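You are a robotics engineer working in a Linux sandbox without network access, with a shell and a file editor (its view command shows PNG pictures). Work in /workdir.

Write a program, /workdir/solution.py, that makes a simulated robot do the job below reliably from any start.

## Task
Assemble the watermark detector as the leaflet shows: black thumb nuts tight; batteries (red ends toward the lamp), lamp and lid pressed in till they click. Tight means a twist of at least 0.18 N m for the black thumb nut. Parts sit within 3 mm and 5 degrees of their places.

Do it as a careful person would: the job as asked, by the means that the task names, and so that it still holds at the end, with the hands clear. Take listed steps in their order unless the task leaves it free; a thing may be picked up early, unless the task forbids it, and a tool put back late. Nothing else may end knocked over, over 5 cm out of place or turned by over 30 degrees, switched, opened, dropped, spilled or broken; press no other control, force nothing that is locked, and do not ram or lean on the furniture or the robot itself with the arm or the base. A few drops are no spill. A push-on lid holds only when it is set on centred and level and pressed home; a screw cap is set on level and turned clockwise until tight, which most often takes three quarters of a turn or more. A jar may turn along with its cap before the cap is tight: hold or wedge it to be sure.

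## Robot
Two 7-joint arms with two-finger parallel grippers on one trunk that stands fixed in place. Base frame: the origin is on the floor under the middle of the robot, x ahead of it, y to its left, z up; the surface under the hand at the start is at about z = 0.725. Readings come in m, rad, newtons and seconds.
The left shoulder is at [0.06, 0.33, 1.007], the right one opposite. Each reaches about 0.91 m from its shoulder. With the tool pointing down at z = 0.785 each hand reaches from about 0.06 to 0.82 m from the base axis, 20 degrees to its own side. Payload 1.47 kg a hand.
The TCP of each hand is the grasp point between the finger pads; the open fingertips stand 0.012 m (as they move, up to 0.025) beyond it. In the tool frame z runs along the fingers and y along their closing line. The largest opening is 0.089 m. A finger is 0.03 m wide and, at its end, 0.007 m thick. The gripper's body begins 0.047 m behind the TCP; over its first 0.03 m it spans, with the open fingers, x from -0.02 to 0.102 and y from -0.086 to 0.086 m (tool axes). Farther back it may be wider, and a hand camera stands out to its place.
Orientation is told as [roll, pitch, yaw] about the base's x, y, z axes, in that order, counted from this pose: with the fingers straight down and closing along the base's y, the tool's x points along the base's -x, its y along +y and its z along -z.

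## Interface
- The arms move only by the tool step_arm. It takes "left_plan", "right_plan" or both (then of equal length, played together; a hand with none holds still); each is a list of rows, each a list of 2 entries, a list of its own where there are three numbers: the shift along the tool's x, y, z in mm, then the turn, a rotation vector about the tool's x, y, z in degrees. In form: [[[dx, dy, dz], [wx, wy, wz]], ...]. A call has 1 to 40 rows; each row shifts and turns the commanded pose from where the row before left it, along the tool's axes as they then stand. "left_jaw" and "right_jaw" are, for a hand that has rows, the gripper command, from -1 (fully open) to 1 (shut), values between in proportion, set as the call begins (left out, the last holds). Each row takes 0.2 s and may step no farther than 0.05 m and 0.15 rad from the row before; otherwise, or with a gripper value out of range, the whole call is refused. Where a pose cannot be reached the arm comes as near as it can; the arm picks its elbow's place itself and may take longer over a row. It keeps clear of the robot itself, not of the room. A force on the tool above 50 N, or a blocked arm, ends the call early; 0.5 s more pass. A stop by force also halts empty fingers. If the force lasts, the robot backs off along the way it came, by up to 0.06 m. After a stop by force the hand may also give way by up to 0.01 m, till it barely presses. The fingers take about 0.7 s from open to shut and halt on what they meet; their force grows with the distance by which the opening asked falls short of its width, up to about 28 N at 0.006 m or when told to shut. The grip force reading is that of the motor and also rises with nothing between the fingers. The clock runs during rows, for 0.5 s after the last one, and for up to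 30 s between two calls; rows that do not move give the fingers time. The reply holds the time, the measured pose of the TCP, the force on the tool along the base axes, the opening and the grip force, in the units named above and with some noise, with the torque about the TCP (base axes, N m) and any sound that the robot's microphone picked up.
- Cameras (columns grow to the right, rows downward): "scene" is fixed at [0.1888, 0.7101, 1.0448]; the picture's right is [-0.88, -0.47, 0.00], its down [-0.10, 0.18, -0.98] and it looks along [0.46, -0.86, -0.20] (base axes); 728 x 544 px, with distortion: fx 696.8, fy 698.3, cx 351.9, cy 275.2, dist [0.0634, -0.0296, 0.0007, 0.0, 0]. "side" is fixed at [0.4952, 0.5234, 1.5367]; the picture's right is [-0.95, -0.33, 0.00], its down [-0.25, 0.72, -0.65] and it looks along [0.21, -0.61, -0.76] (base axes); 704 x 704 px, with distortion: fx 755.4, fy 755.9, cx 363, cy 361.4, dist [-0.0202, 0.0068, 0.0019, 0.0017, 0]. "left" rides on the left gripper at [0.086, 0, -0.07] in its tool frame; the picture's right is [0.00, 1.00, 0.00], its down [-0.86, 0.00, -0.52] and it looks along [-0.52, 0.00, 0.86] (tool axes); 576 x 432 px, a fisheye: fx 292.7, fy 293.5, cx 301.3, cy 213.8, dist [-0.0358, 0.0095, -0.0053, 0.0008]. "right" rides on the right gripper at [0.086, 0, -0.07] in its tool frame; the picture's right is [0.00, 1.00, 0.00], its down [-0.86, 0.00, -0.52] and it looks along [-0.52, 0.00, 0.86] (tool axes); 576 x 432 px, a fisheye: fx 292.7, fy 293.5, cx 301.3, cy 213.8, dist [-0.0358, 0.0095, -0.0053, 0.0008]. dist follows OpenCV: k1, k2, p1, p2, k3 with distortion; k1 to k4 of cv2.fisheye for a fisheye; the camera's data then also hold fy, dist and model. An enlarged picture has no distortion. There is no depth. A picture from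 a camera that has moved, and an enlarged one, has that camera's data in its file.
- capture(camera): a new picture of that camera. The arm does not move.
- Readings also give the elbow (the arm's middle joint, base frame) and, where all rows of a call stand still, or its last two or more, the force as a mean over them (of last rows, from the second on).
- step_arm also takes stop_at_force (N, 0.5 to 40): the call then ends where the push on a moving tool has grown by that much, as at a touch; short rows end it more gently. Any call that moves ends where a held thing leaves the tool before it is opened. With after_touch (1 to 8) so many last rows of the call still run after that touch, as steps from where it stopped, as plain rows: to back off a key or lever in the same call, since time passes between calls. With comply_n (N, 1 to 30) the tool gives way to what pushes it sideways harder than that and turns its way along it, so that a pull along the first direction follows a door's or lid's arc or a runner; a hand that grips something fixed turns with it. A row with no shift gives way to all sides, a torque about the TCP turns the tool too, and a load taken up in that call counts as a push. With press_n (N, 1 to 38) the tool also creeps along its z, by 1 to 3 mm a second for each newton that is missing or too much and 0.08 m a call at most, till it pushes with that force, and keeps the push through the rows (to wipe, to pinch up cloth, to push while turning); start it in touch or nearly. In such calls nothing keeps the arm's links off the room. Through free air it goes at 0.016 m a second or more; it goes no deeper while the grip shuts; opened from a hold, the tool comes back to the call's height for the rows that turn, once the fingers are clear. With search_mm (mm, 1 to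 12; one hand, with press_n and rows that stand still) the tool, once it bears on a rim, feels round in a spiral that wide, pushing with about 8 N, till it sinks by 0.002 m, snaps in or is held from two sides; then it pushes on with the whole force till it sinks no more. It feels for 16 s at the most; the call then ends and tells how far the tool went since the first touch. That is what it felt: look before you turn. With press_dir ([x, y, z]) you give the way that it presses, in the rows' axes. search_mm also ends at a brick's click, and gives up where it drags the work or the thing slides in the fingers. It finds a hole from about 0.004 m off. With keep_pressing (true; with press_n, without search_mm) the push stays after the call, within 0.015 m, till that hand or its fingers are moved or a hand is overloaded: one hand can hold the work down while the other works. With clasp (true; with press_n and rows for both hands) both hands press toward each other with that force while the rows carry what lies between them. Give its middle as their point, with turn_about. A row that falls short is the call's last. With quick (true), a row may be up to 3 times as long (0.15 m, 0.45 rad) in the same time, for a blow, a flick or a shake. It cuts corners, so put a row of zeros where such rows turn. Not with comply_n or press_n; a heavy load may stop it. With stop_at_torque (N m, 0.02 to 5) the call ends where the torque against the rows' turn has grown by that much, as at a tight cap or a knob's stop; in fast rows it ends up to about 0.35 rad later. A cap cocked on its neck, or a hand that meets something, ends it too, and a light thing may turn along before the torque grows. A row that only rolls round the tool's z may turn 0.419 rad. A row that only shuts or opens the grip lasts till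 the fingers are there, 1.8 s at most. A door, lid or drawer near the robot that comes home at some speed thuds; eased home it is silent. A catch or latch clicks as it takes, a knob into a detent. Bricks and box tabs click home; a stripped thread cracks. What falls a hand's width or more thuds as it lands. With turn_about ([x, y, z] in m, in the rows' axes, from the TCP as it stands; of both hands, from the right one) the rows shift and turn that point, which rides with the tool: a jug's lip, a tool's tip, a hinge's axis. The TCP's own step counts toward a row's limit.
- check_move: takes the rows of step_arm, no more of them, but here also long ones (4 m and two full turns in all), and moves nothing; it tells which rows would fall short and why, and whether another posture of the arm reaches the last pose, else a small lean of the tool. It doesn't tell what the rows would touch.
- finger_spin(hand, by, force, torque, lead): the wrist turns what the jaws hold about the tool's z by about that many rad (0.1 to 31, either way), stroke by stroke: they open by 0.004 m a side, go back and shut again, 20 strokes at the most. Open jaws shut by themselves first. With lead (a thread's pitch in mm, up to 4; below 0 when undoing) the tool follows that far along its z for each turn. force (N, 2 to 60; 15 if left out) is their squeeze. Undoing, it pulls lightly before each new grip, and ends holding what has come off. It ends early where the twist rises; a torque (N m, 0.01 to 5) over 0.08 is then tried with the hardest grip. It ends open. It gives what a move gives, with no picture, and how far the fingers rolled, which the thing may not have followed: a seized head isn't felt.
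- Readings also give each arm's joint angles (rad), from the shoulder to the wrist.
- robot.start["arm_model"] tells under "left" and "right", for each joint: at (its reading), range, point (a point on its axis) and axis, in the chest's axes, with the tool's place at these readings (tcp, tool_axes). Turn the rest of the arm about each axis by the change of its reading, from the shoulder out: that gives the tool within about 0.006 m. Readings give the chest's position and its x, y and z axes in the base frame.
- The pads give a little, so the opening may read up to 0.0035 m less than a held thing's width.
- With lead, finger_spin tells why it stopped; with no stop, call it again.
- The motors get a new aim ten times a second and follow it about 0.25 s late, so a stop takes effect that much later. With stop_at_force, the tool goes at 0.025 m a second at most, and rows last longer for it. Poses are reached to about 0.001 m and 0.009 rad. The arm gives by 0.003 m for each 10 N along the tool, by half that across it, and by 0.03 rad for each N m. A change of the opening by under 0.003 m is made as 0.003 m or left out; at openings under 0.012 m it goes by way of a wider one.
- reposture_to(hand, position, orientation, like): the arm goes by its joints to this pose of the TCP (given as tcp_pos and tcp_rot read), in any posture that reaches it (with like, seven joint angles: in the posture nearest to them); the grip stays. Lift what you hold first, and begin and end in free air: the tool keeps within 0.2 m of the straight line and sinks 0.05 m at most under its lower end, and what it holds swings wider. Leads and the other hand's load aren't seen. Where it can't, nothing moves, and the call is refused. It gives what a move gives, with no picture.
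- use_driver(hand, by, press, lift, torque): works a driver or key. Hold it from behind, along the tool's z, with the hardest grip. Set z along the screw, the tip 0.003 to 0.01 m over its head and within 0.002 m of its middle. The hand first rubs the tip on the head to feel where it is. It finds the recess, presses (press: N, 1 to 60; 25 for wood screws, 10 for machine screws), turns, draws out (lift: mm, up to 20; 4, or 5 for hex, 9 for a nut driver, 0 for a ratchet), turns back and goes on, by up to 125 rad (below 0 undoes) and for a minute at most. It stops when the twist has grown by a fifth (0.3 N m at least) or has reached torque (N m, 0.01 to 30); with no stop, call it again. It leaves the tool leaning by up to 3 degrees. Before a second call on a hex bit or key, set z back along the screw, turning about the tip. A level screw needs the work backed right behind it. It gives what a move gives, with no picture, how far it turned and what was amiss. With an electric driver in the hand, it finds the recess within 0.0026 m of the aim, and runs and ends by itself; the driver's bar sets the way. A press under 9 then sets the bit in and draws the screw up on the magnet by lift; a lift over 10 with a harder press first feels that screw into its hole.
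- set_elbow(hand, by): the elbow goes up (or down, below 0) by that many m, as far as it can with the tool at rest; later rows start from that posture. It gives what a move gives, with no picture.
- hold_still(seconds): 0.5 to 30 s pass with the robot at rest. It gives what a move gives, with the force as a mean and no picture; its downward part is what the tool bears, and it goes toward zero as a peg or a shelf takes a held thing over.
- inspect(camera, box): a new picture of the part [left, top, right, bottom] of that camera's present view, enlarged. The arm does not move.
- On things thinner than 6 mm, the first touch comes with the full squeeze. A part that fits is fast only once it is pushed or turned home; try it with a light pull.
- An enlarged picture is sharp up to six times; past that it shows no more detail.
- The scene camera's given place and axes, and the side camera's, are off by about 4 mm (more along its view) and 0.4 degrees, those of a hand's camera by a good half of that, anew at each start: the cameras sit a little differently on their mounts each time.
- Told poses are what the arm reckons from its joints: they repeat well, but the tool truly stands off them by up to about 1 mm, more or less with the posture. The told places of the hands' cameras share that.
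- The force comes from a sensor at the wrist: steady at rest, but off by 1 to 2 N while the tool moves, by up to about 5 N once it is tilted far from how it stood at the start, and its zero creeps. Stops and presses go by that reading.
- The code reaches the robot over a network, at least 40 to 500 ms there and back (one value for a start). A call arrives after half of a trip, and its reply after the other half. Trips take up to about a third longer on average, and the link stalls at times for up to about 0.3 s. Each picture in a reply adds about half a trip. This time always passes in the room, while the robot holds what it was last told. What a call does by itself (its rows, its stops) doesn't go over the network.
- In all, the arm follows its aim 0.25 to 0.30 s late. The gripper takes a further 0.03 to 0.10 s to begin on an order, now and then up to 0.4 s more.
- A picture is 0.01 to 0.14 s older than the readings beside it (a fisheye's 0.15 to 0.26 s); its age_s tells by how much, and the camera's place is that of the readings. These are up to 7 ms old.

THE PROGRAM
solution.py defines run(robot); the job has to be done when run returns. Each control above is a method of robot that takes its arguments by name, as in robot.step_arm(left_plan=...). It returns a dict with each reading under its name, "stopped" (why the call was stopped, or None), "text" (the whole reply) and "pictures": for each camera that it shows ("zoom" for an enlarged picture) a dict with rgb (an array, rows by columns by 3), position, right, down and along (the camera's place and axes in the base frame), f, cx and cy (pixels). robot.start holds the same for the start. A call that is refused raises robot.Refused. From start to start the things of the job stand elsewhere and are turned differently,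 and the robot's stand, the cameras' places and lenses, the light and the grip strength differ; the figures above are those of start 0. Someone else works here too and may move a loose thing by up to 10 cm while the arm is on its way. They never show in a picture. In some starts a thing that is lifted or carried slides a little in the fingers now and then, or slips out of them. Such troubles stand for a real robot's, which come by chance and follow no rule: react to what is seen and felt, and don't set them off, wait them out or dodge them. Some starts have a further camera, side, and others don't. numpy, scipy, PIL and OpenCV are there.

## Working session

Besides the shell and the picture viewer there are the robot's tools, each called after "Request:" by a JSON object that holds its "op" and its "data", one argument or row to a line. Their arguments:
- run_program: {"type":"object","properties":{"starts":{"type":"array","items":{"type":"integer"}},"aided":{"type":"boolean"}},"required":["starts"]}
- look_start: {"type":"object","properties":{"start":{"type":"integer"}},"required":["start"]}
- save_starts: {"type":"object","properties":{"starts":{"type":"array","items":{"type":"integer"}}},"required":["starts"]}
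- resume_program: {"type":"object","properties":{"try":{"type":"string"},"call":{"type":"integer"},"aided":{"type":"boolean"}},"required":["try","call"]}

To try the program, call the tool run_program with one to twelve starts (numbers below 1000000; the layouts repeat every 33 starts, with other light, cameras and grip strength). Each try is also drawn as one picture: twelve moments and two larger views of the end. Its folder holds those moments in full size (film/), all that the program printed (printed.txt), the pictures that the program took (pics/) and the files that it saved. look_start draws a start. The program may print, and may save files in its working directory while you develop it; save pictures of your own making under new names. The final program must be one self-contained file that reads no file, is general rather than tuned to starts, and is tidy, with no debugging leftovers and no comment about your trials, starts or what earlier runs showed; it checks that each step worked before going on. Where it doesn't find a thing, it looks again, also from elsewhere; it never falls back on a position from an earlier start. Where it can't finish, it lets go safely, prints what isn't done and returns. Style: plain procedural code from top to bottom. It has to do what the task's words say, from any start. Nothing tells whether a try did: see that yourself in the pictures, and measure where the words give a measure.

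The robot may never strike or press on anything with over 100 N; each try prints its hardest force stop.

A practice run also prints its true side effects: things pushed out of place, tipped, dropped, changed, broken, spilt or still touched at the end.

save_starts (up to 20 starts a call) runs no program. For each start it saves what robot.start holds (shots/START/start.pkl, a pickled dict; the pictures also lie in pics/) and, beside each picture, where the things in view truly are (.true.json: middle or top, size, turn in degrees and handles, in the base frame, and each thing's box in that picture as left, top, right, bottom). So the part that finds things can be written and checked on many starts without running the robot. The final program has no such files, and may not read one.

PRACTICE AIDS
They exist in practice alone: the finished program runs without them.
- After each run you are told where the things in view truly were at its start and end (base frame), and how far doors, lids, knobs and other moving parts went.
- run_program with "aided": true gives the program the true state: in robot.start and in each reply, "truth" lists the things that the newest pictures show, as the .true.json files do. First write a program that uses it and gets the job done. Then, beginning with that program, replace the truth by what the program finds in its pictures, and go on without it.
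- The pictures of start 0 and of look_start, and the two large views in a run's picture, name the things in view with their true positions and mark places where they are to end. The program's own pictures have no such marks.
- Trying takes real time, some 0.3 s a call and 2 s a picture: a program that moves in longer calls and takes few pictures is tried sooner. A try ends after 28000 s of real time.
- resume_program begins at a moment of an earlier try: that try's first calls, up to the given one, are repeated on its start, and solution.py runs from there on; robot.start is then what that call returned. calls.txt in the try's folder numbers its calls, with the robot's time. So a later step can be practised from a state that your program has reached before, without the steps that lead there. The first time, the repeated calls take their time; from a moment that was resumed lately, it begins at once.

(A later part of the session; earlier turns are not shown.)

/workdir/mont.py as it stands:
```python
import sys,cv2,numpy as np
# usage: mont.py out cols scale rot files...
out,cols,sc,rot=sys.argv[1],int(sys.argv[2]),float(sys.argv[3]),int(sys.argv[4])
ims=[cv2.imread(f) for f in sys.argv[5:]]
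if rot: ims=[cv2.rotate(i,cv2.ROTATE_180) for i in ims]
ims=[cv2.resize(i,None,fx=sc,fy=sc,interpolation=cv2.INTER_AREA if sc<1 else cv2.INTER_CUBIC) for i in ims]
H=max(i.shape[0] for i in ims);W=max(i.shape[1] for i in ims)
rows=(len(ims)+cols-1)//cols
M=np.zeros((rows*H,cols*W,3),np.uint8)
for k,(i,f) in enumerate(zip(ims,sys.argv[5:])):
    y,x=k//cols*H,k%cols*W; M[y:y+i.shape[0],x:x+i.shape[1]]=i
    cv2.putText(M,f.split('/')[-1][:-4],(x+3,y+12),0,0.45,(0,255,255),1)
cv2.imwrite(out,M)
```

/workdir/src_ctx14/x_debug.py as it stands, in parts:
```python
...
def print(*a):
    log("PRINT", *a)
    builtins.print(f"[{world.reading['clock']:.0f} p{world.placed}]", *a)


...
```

```bash
cd /workdir && ls runs/054_start257 && head -c 600 runs/054_start257/calls.txt && echo && for s in 257 258 259 260 261 262 263 264 265 266 267 268; do echo -n "$s: "; grep -c -i 'snap\|click' runs/054_start$s/calls.txt; done; tail -30 runs/054_start257/calls.txt | cut -c1-260
```

```text
calls.txt
film
film.png
pics
printed.txt
solution.py
1 4.8 s step_arm
2 11.2 s step_arm
3 11.6 s capture
4 12.2 s inspect
5 13.8 s inspect
6 14.6 s inspect
7 15.2 s inspect
8 15.9 s inspect
9 16.6 s inspect
10 17.4 s inspect
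11 18.6 s inspect
12 19.2 s inspect
13 19.8 s inspect
14 20.4 s inspect
15 21.1 s inspect
16 22.1 s inspect
17 23.0 s inspect
18 23.9 s inspect
19 24.7 s inspect
20 25.6 s inspect
21 26.4 s inspect
22 29.7 s step_arm
23 30.1 s capture
24 30.7 s inspect
25 31.4 s inspect
26 32.2 s inspect
27 32.9 s inspect
28 34.1 s inspect
29 34.8 s inspect
30 35.3 s inspect
31 36.0 s inspect
32 40.0 s step_arm
33 45.1 s step_arm
34 45.5 s c
257: 0
258: 0
259: 0
260: 0
261: 0
262: 0
263: 0
264: 0
265: 0
266: 0
267: 0
268: 0
543 1105.4 s inspect
544 1110.8 s step_arm
545 1111.1 s inspect
546 1134.3 s step_arm
547 1134.7 s inspect
548 1136.9 s step_arm
549 1139.2 s step_arm
550 1141.0 s step_arm
551 1143.4 s step_arm
552 1152.1 s step_arm
553 1152.5 s inspect
554 1154.9 s step_arm
555 1155.3 s inspect
556 1157.6 s step_arm
557 1158.0 s inspect
558 1160.0 s step_arm
559 1161.3 s step_arm
560 1162.6 s step_arm
561 1163.9 s step_arm
562 1166.8 s step_arm
563 1168.3 s step_arm
564 1170.5 s step_arm
565 1173.8 s step_arm
566 1174.2 s inspect
567 1179.5 s step_arm
568 1185.5 s step_arm
569 1187.2 s step_arm
570 1191.5 s step_arm
571 1193.4 s step_arm
572 1197.7 s step_arm
```

```bash
cd /workdir && f=""; for s in 257 258 259 260 261 262 263 264 265 266 267 268; do f="$f $(ls runs/054_start$s/pics/*zoom*.png | tail -1)"; done; python3 mont.py /tmp/m.png 4 0.55 0 $f; python3 -c "
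from PIL import Image; print(Image.open('/tmp/m.png').size)"
```

```text
(1268, 951)
```

View /tmp/m.png

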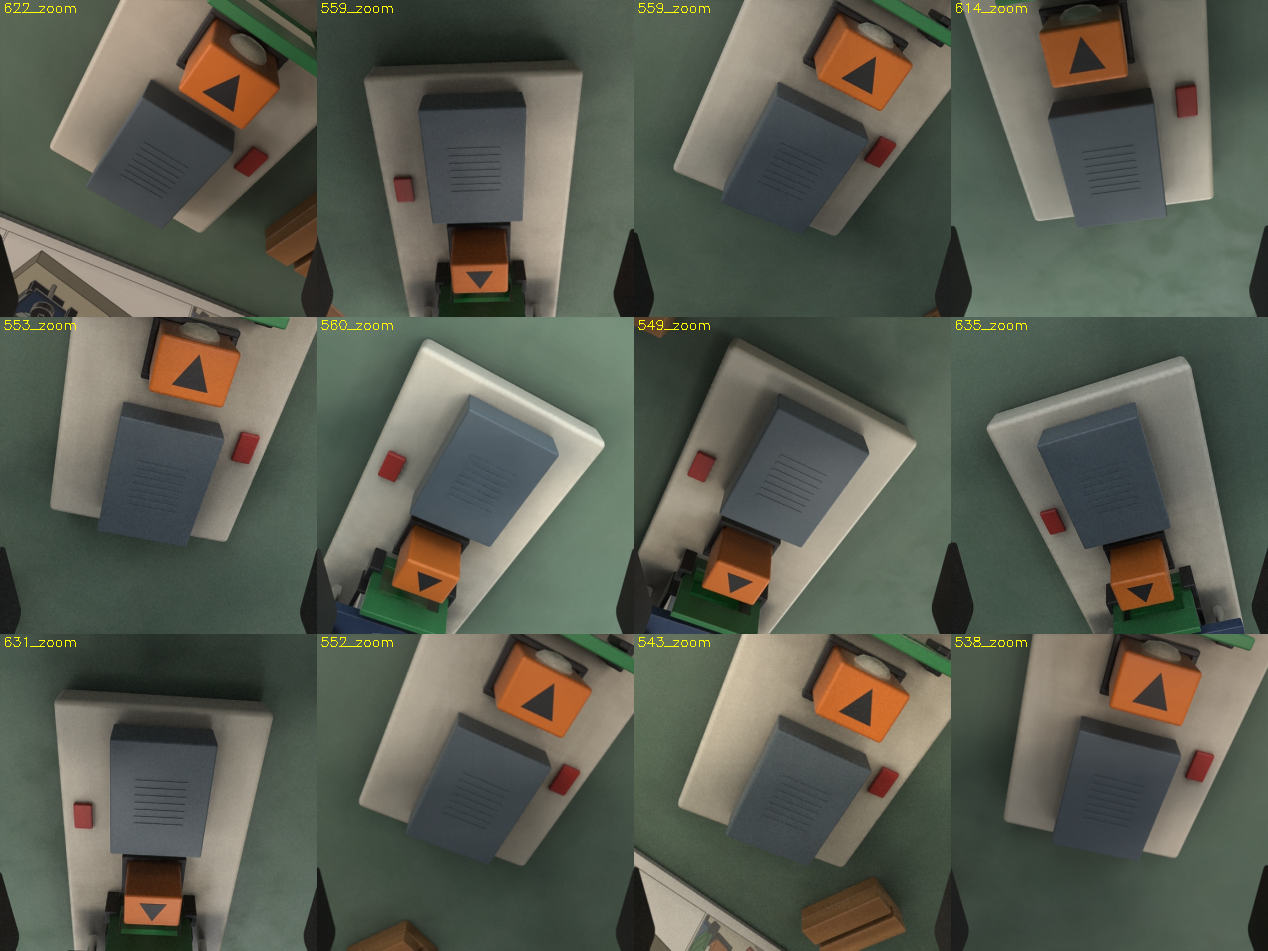

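View /workdir/runs/054_start260/film.png

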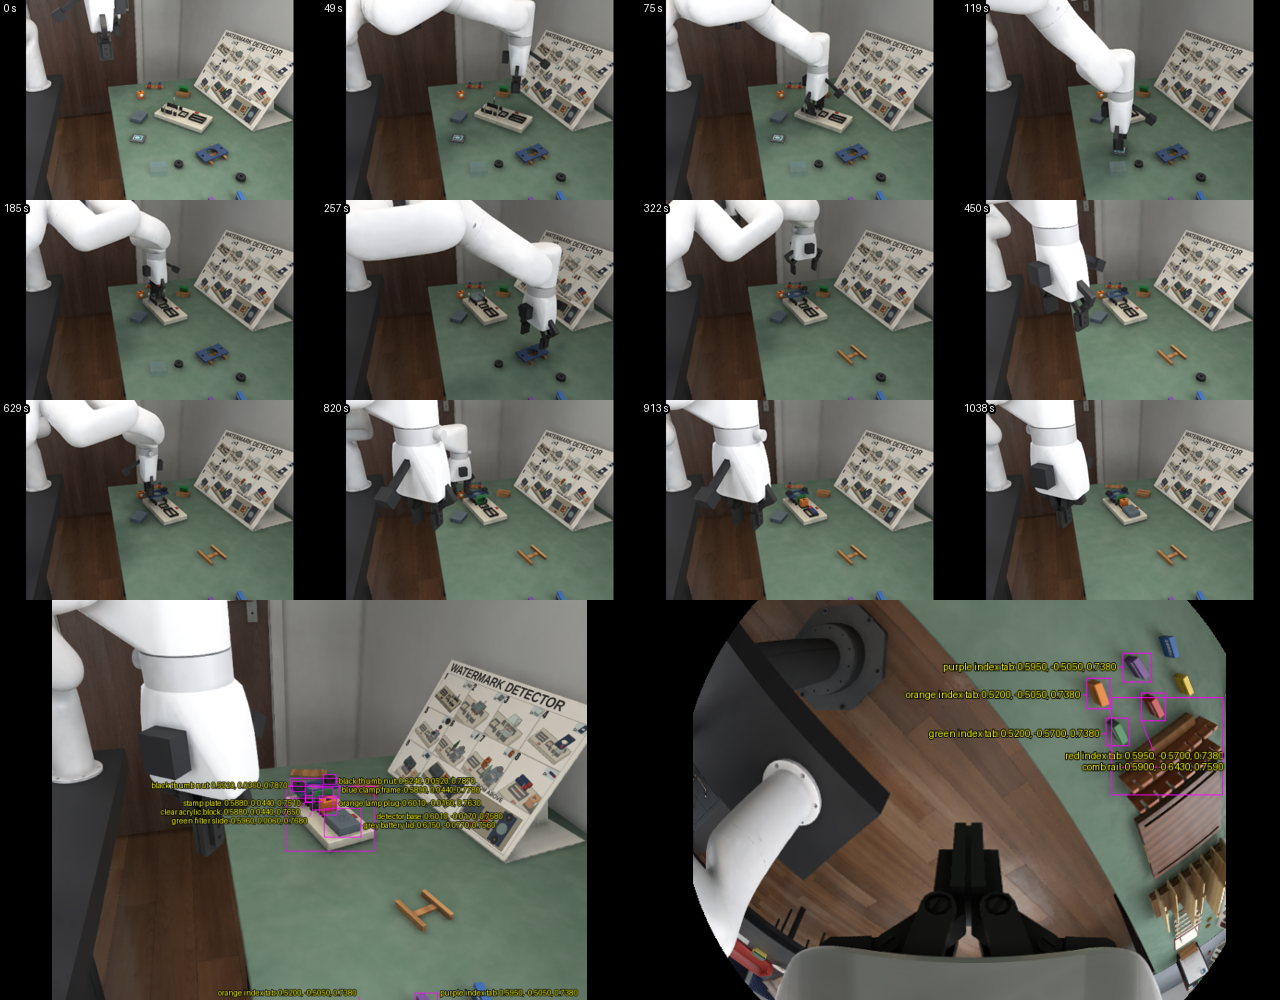

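```bash
cd /workdir && python3 - <<'E'
import numpy as np
# base x,y,heading ; then stamp, block, frame, filter, nutA, nutB, lamp, batA, batB, lid  (x,y,z,heading)
R={
257:((.581,-.09,179),[(.519,-.089,.751,-1),(.519,-.089,.765,-1),(.518,-.089,.778,179),(.558,-.089,.768,-1),(.517,-.126,.787,0),(.519,-.052,.787,0),(.581,-.09,.763,179),(.643,-.082,.754,178),(.642,-.101,.754,178),(.643,-.092,.758,179)]),
258:((.583,-.107,-117),[(.555,-.163,.751,63),(.555,-.163,.765,63),(.556,-.163,.778,-117),(.573,-.128,.768,-117),(.588,-.18,.787,0),(.522,-.146,.787,0),(.583,-.107,.763,-117),(.62,-.057,.754,-117),(.603,-.048,.754,-117),(.611,-.052,.756,-117)]),
259:((.536,.055,-144),[(.486,.018,.751,36),(.486,.018,.765,36),(.486,.017,.778,37),(.517,.041,.768,-144),(.464,.048,.787,0),(.507,-.012,.787,0),(.536,.055,.763,-144),(.58,.099,.754,-144),(.592,.083,.754,-144),(.586,.091,.756,36)]),
260:((.601,-.017,102),[(.588,.044,.751,-78),(.588,.044,.765,-78),(.589,.044,.778,-77),(.596,.006,.768,102),(.624,.052,.787,0),(.552,.036,.787,0),(.601,-.016,.763,102),(.606,-.079,.754,103),(.624,-.075,.754,102),(.615,-.077,.756,-78)]),
261:((.642,-.007,-96),[(.635,-.07,.751,-96),(.636,-.069,.765,-96),(.635,-.069,.778,-95),(.64,-.031,.768,-96),(.673,-.073,.787,0),(.599,-.066,.787,0),(.642,-.008,.763,-96),(.658,.053,.754,-96),(.639,.055,.754,-96),(.648,.054,.756,84)]),
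262:((.577,.022,93),[(.573,.084,.751,-87),(.573,.084,.765,-86),(.572,.085,.778,-86),(.576,.045,.768,93),(.61,.086,.787,0),(.536,.082,.787,0),(.577,.022,.763,93),(.59,-.039,.754,93),(.571,-.04,.754,93),(.581,-.04,.756,93)]),
263:((.55,.05,-178),[(.488,.047,.751,-178),(.488,.047,.765,2),(.487,.048,.778,2),(.527,.048,.768,-178),(.489,.01,.787,0),(.486,.084,.787,0),(.55,.05,.763,-178),(.612,.042,.754,-178),(.611,.061,.754,-178),(.612,.052,.756,-178)]),
264:((.601,-.011,108),[(.582,.049,.751,-72),(.582,.049,.765,-72),(.581,.049,.778,-72),(.594,.012,.768,-72),(.547,.037,.787,0),(.617,.06,.787,0),(.601,-.011,.763,107),(.629,-.066,.754,108),(.611,-.072,.754,108),(.62,-.069,.756,108)]),
265:((.645,-.026,-85),[(.651,-.088,.751,-85),(.651,-.088,.765,-85),(.65,-.088,.778,-84),(.647,-.05,.768,-85),(.687,-.085,.787,0),(.614,-.092,.787,0),(.645,-.026,.763,-85),(.63,.034,.754,-85),(.649,.036,.754,-85),(.64,.035,.758,95)]),
266:((.641,.089,-134),[(.597,.044,.751,46),(.598,.044,.765,46),(.597,.044,.778,46),(.625,.072,.768,46),(.571,.07,.787,0),(.624,.018,.787,0),(.641,.088,.763,-134),(.677,.139,.754,-134),(.691,.126,.754,-135),(.684,.133,.756,-134)]),
267:((.578,.065,-151),[(.523,.035,.751,-151),(.523,.034,.765,-151),(.523,.035,.778,30),(.557,.053,.768,29),(.541,.002,.787,0),(.505,.067,.787,0),(.578,.065,.763,-151),(.627,.103,.754,-151),(.636,.086,.754,-151),(.632,.095,.756,-151)]),
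268:((.591,.013,-76),[(.606,-.047,.751,-76),(.606,-.047,.765,-76),(.605,-.047,.778,-75),(.596,-.01,.768,-76),(.57,-.056,.787,0),(.642,-.039,.787,0),(.591,.013,.763,-76),(.567,.071,.754,-76),(.586,.076,.754,-77),(.576,.073,.756,104)]),
}
seats=[(62.5,0,26,180),(62.5,0,40,180),(62.5,0,53,180),(23.5,0,43,180),(62.5,37,62.5,0),(62.5,37,62.5,0),(0,0,38,360),(-61.5,9.5,29,360),(-61.5,9.5,29,360),(-61.5,0,31.5,180)]
for s,(b,ps) in R.items():
    a=np.radians(b[2]); M=np.array([[np.cos(a),np.sin(a)],[-np.sin(a),np.cos(a)]])
    d=[];t=[]
    for p,q in zip(ps,seats):
        u,v=M@(np.array(p[:2])-b[:2])*1e3
        d.append(np.linalg.norm([u-q[0],abs(v)-q[1],(p[2]-.725)*1e3-q[2]]))
        if q[3]: t.append(abs((p[3]-b[2]+q[3]/2)%q[3]-q[3]/2))
    print(s,'worst mm %.1f'%max(d),'worst deg',max(t))
E
for s in 257 265; do echo $s; tail -9 runs/054_start$s/calls.txt | tr '\n' ';'; echo; done; cmp solution.py runs/054_start268/solution.py && echo same
```

```text
257 worst mm 1.8 worst deg 1.0
258 worst mm 1.4 worst deg 0.0
259 worst mm 1.4 worst deg 1.0
260 worst mm 1.5 worst deg 1.0
261 worst mm 1.0 worst deg 1.0
262 worst mm 1.8 worst deg 1.0
263 worst mm 1.3 worst deg 0.0
264 worst mm 0.9 worst deg 1.0
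265 worst mm 1.6 worst deg 1.0
266 worst mm 1.0 worst deg 1.0
267 worst mm 0.8 worst deg 1.0
268 worst mm 1.3 worst deg 1.0
257
564 1170.5 s step_arm;565 1173.8 s step_arm;566 1174.2 s inspect;567 1179.5 s step_arm;568 1185.5 s step_arm;569 1187.2 s step_arm;570 1191.5 s step_arm;571 1193.4 s step_arm;572 1197.7 s step_arm;
265
573 1136.6 s step_arm;574 1138.6 s step_arm;575 1140.4 s step_arm;576 1140.6 s inspect;577 1142.9 s step_arm;578 1144.7 s step_arm;579 1148.6 s step_arm;580 1150.3 s step_arm;581 1154.7 s step_arm;
same
```

View /workdir/runs/054_start257/film.png

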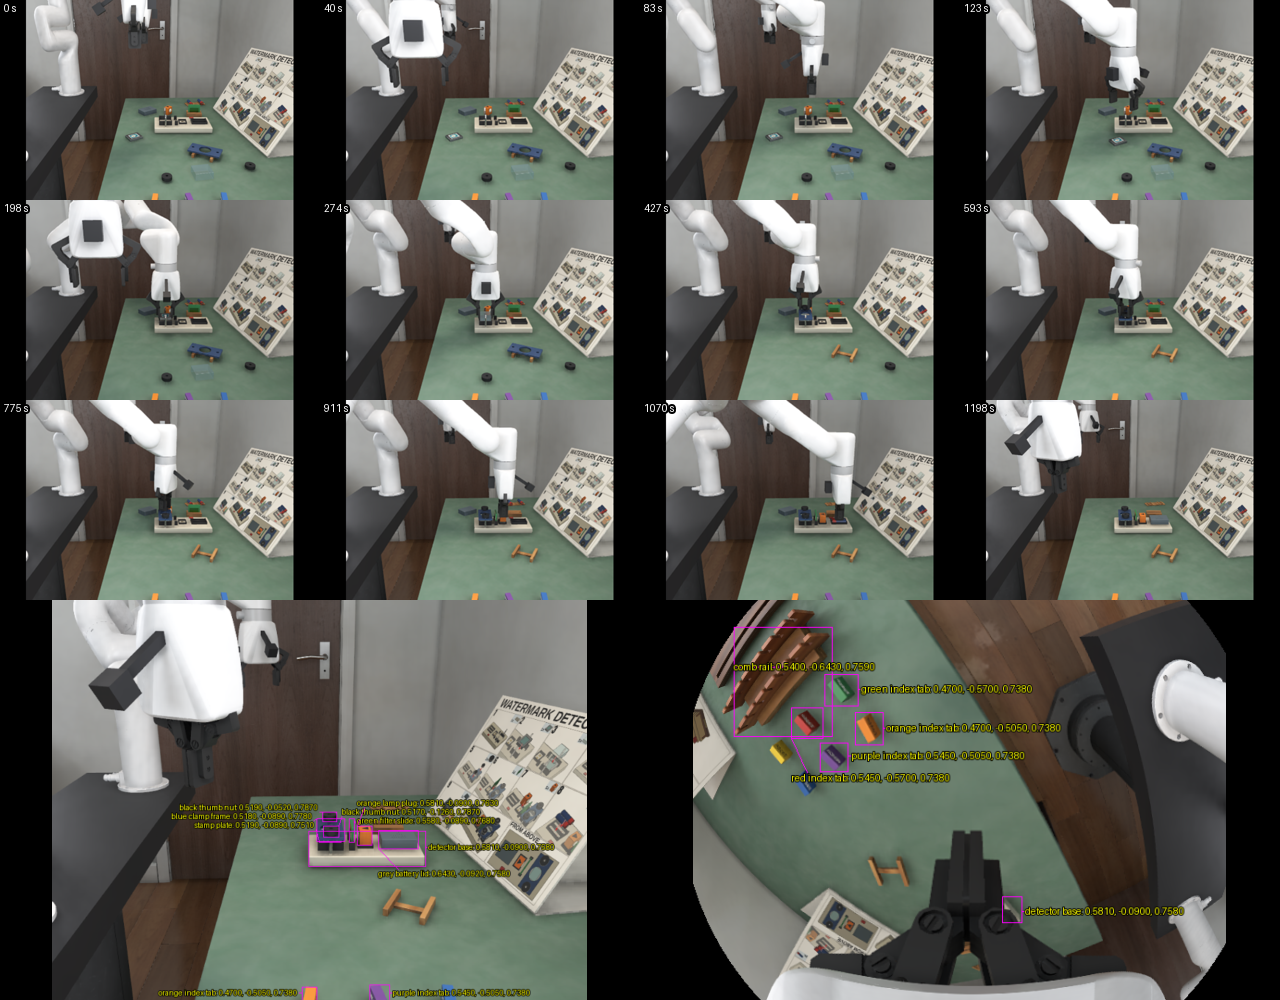

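View /workdir/runs/054_start265/film.png

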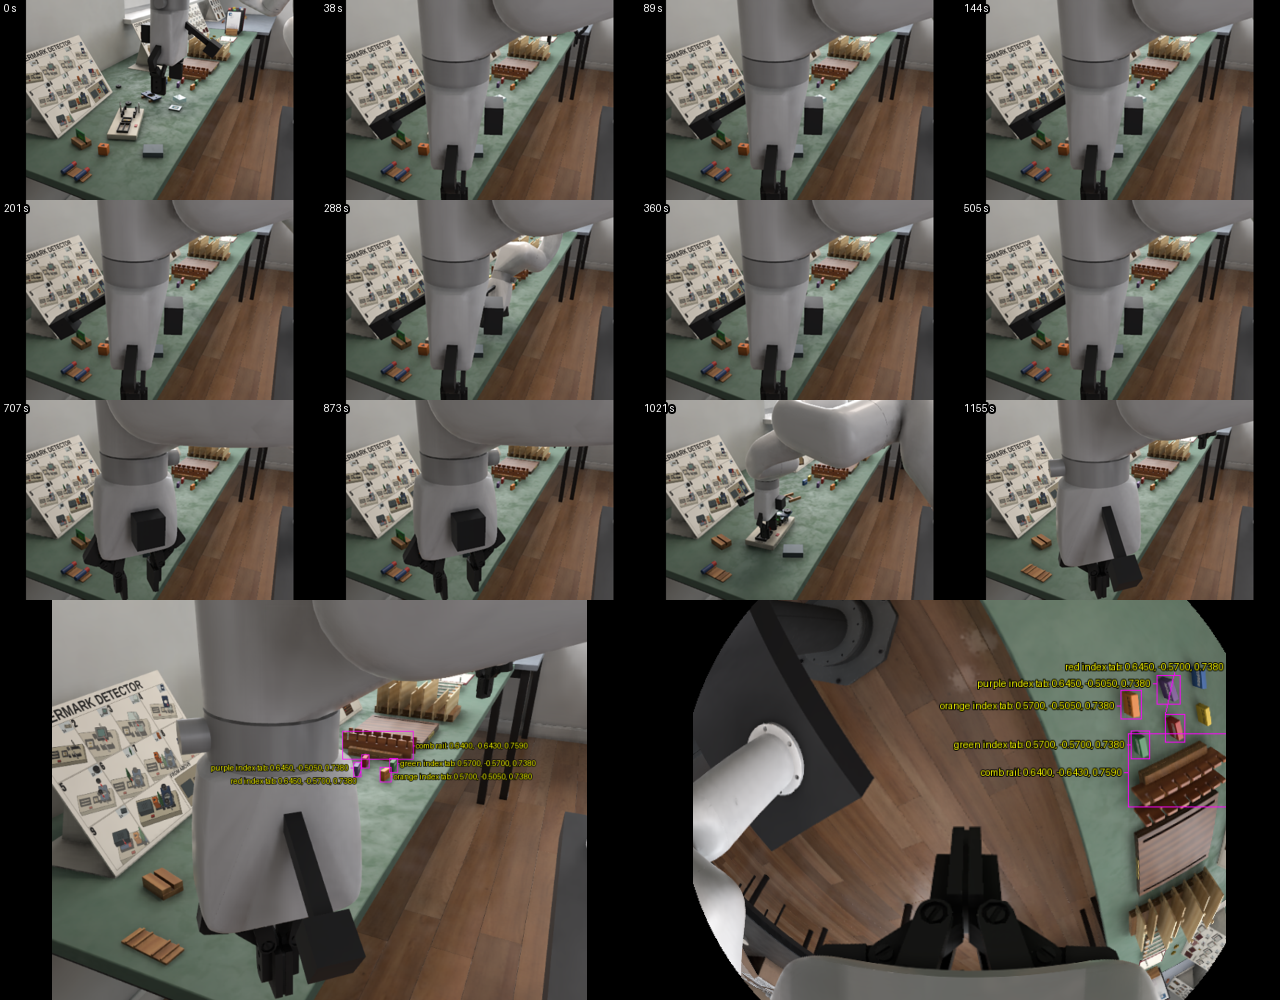

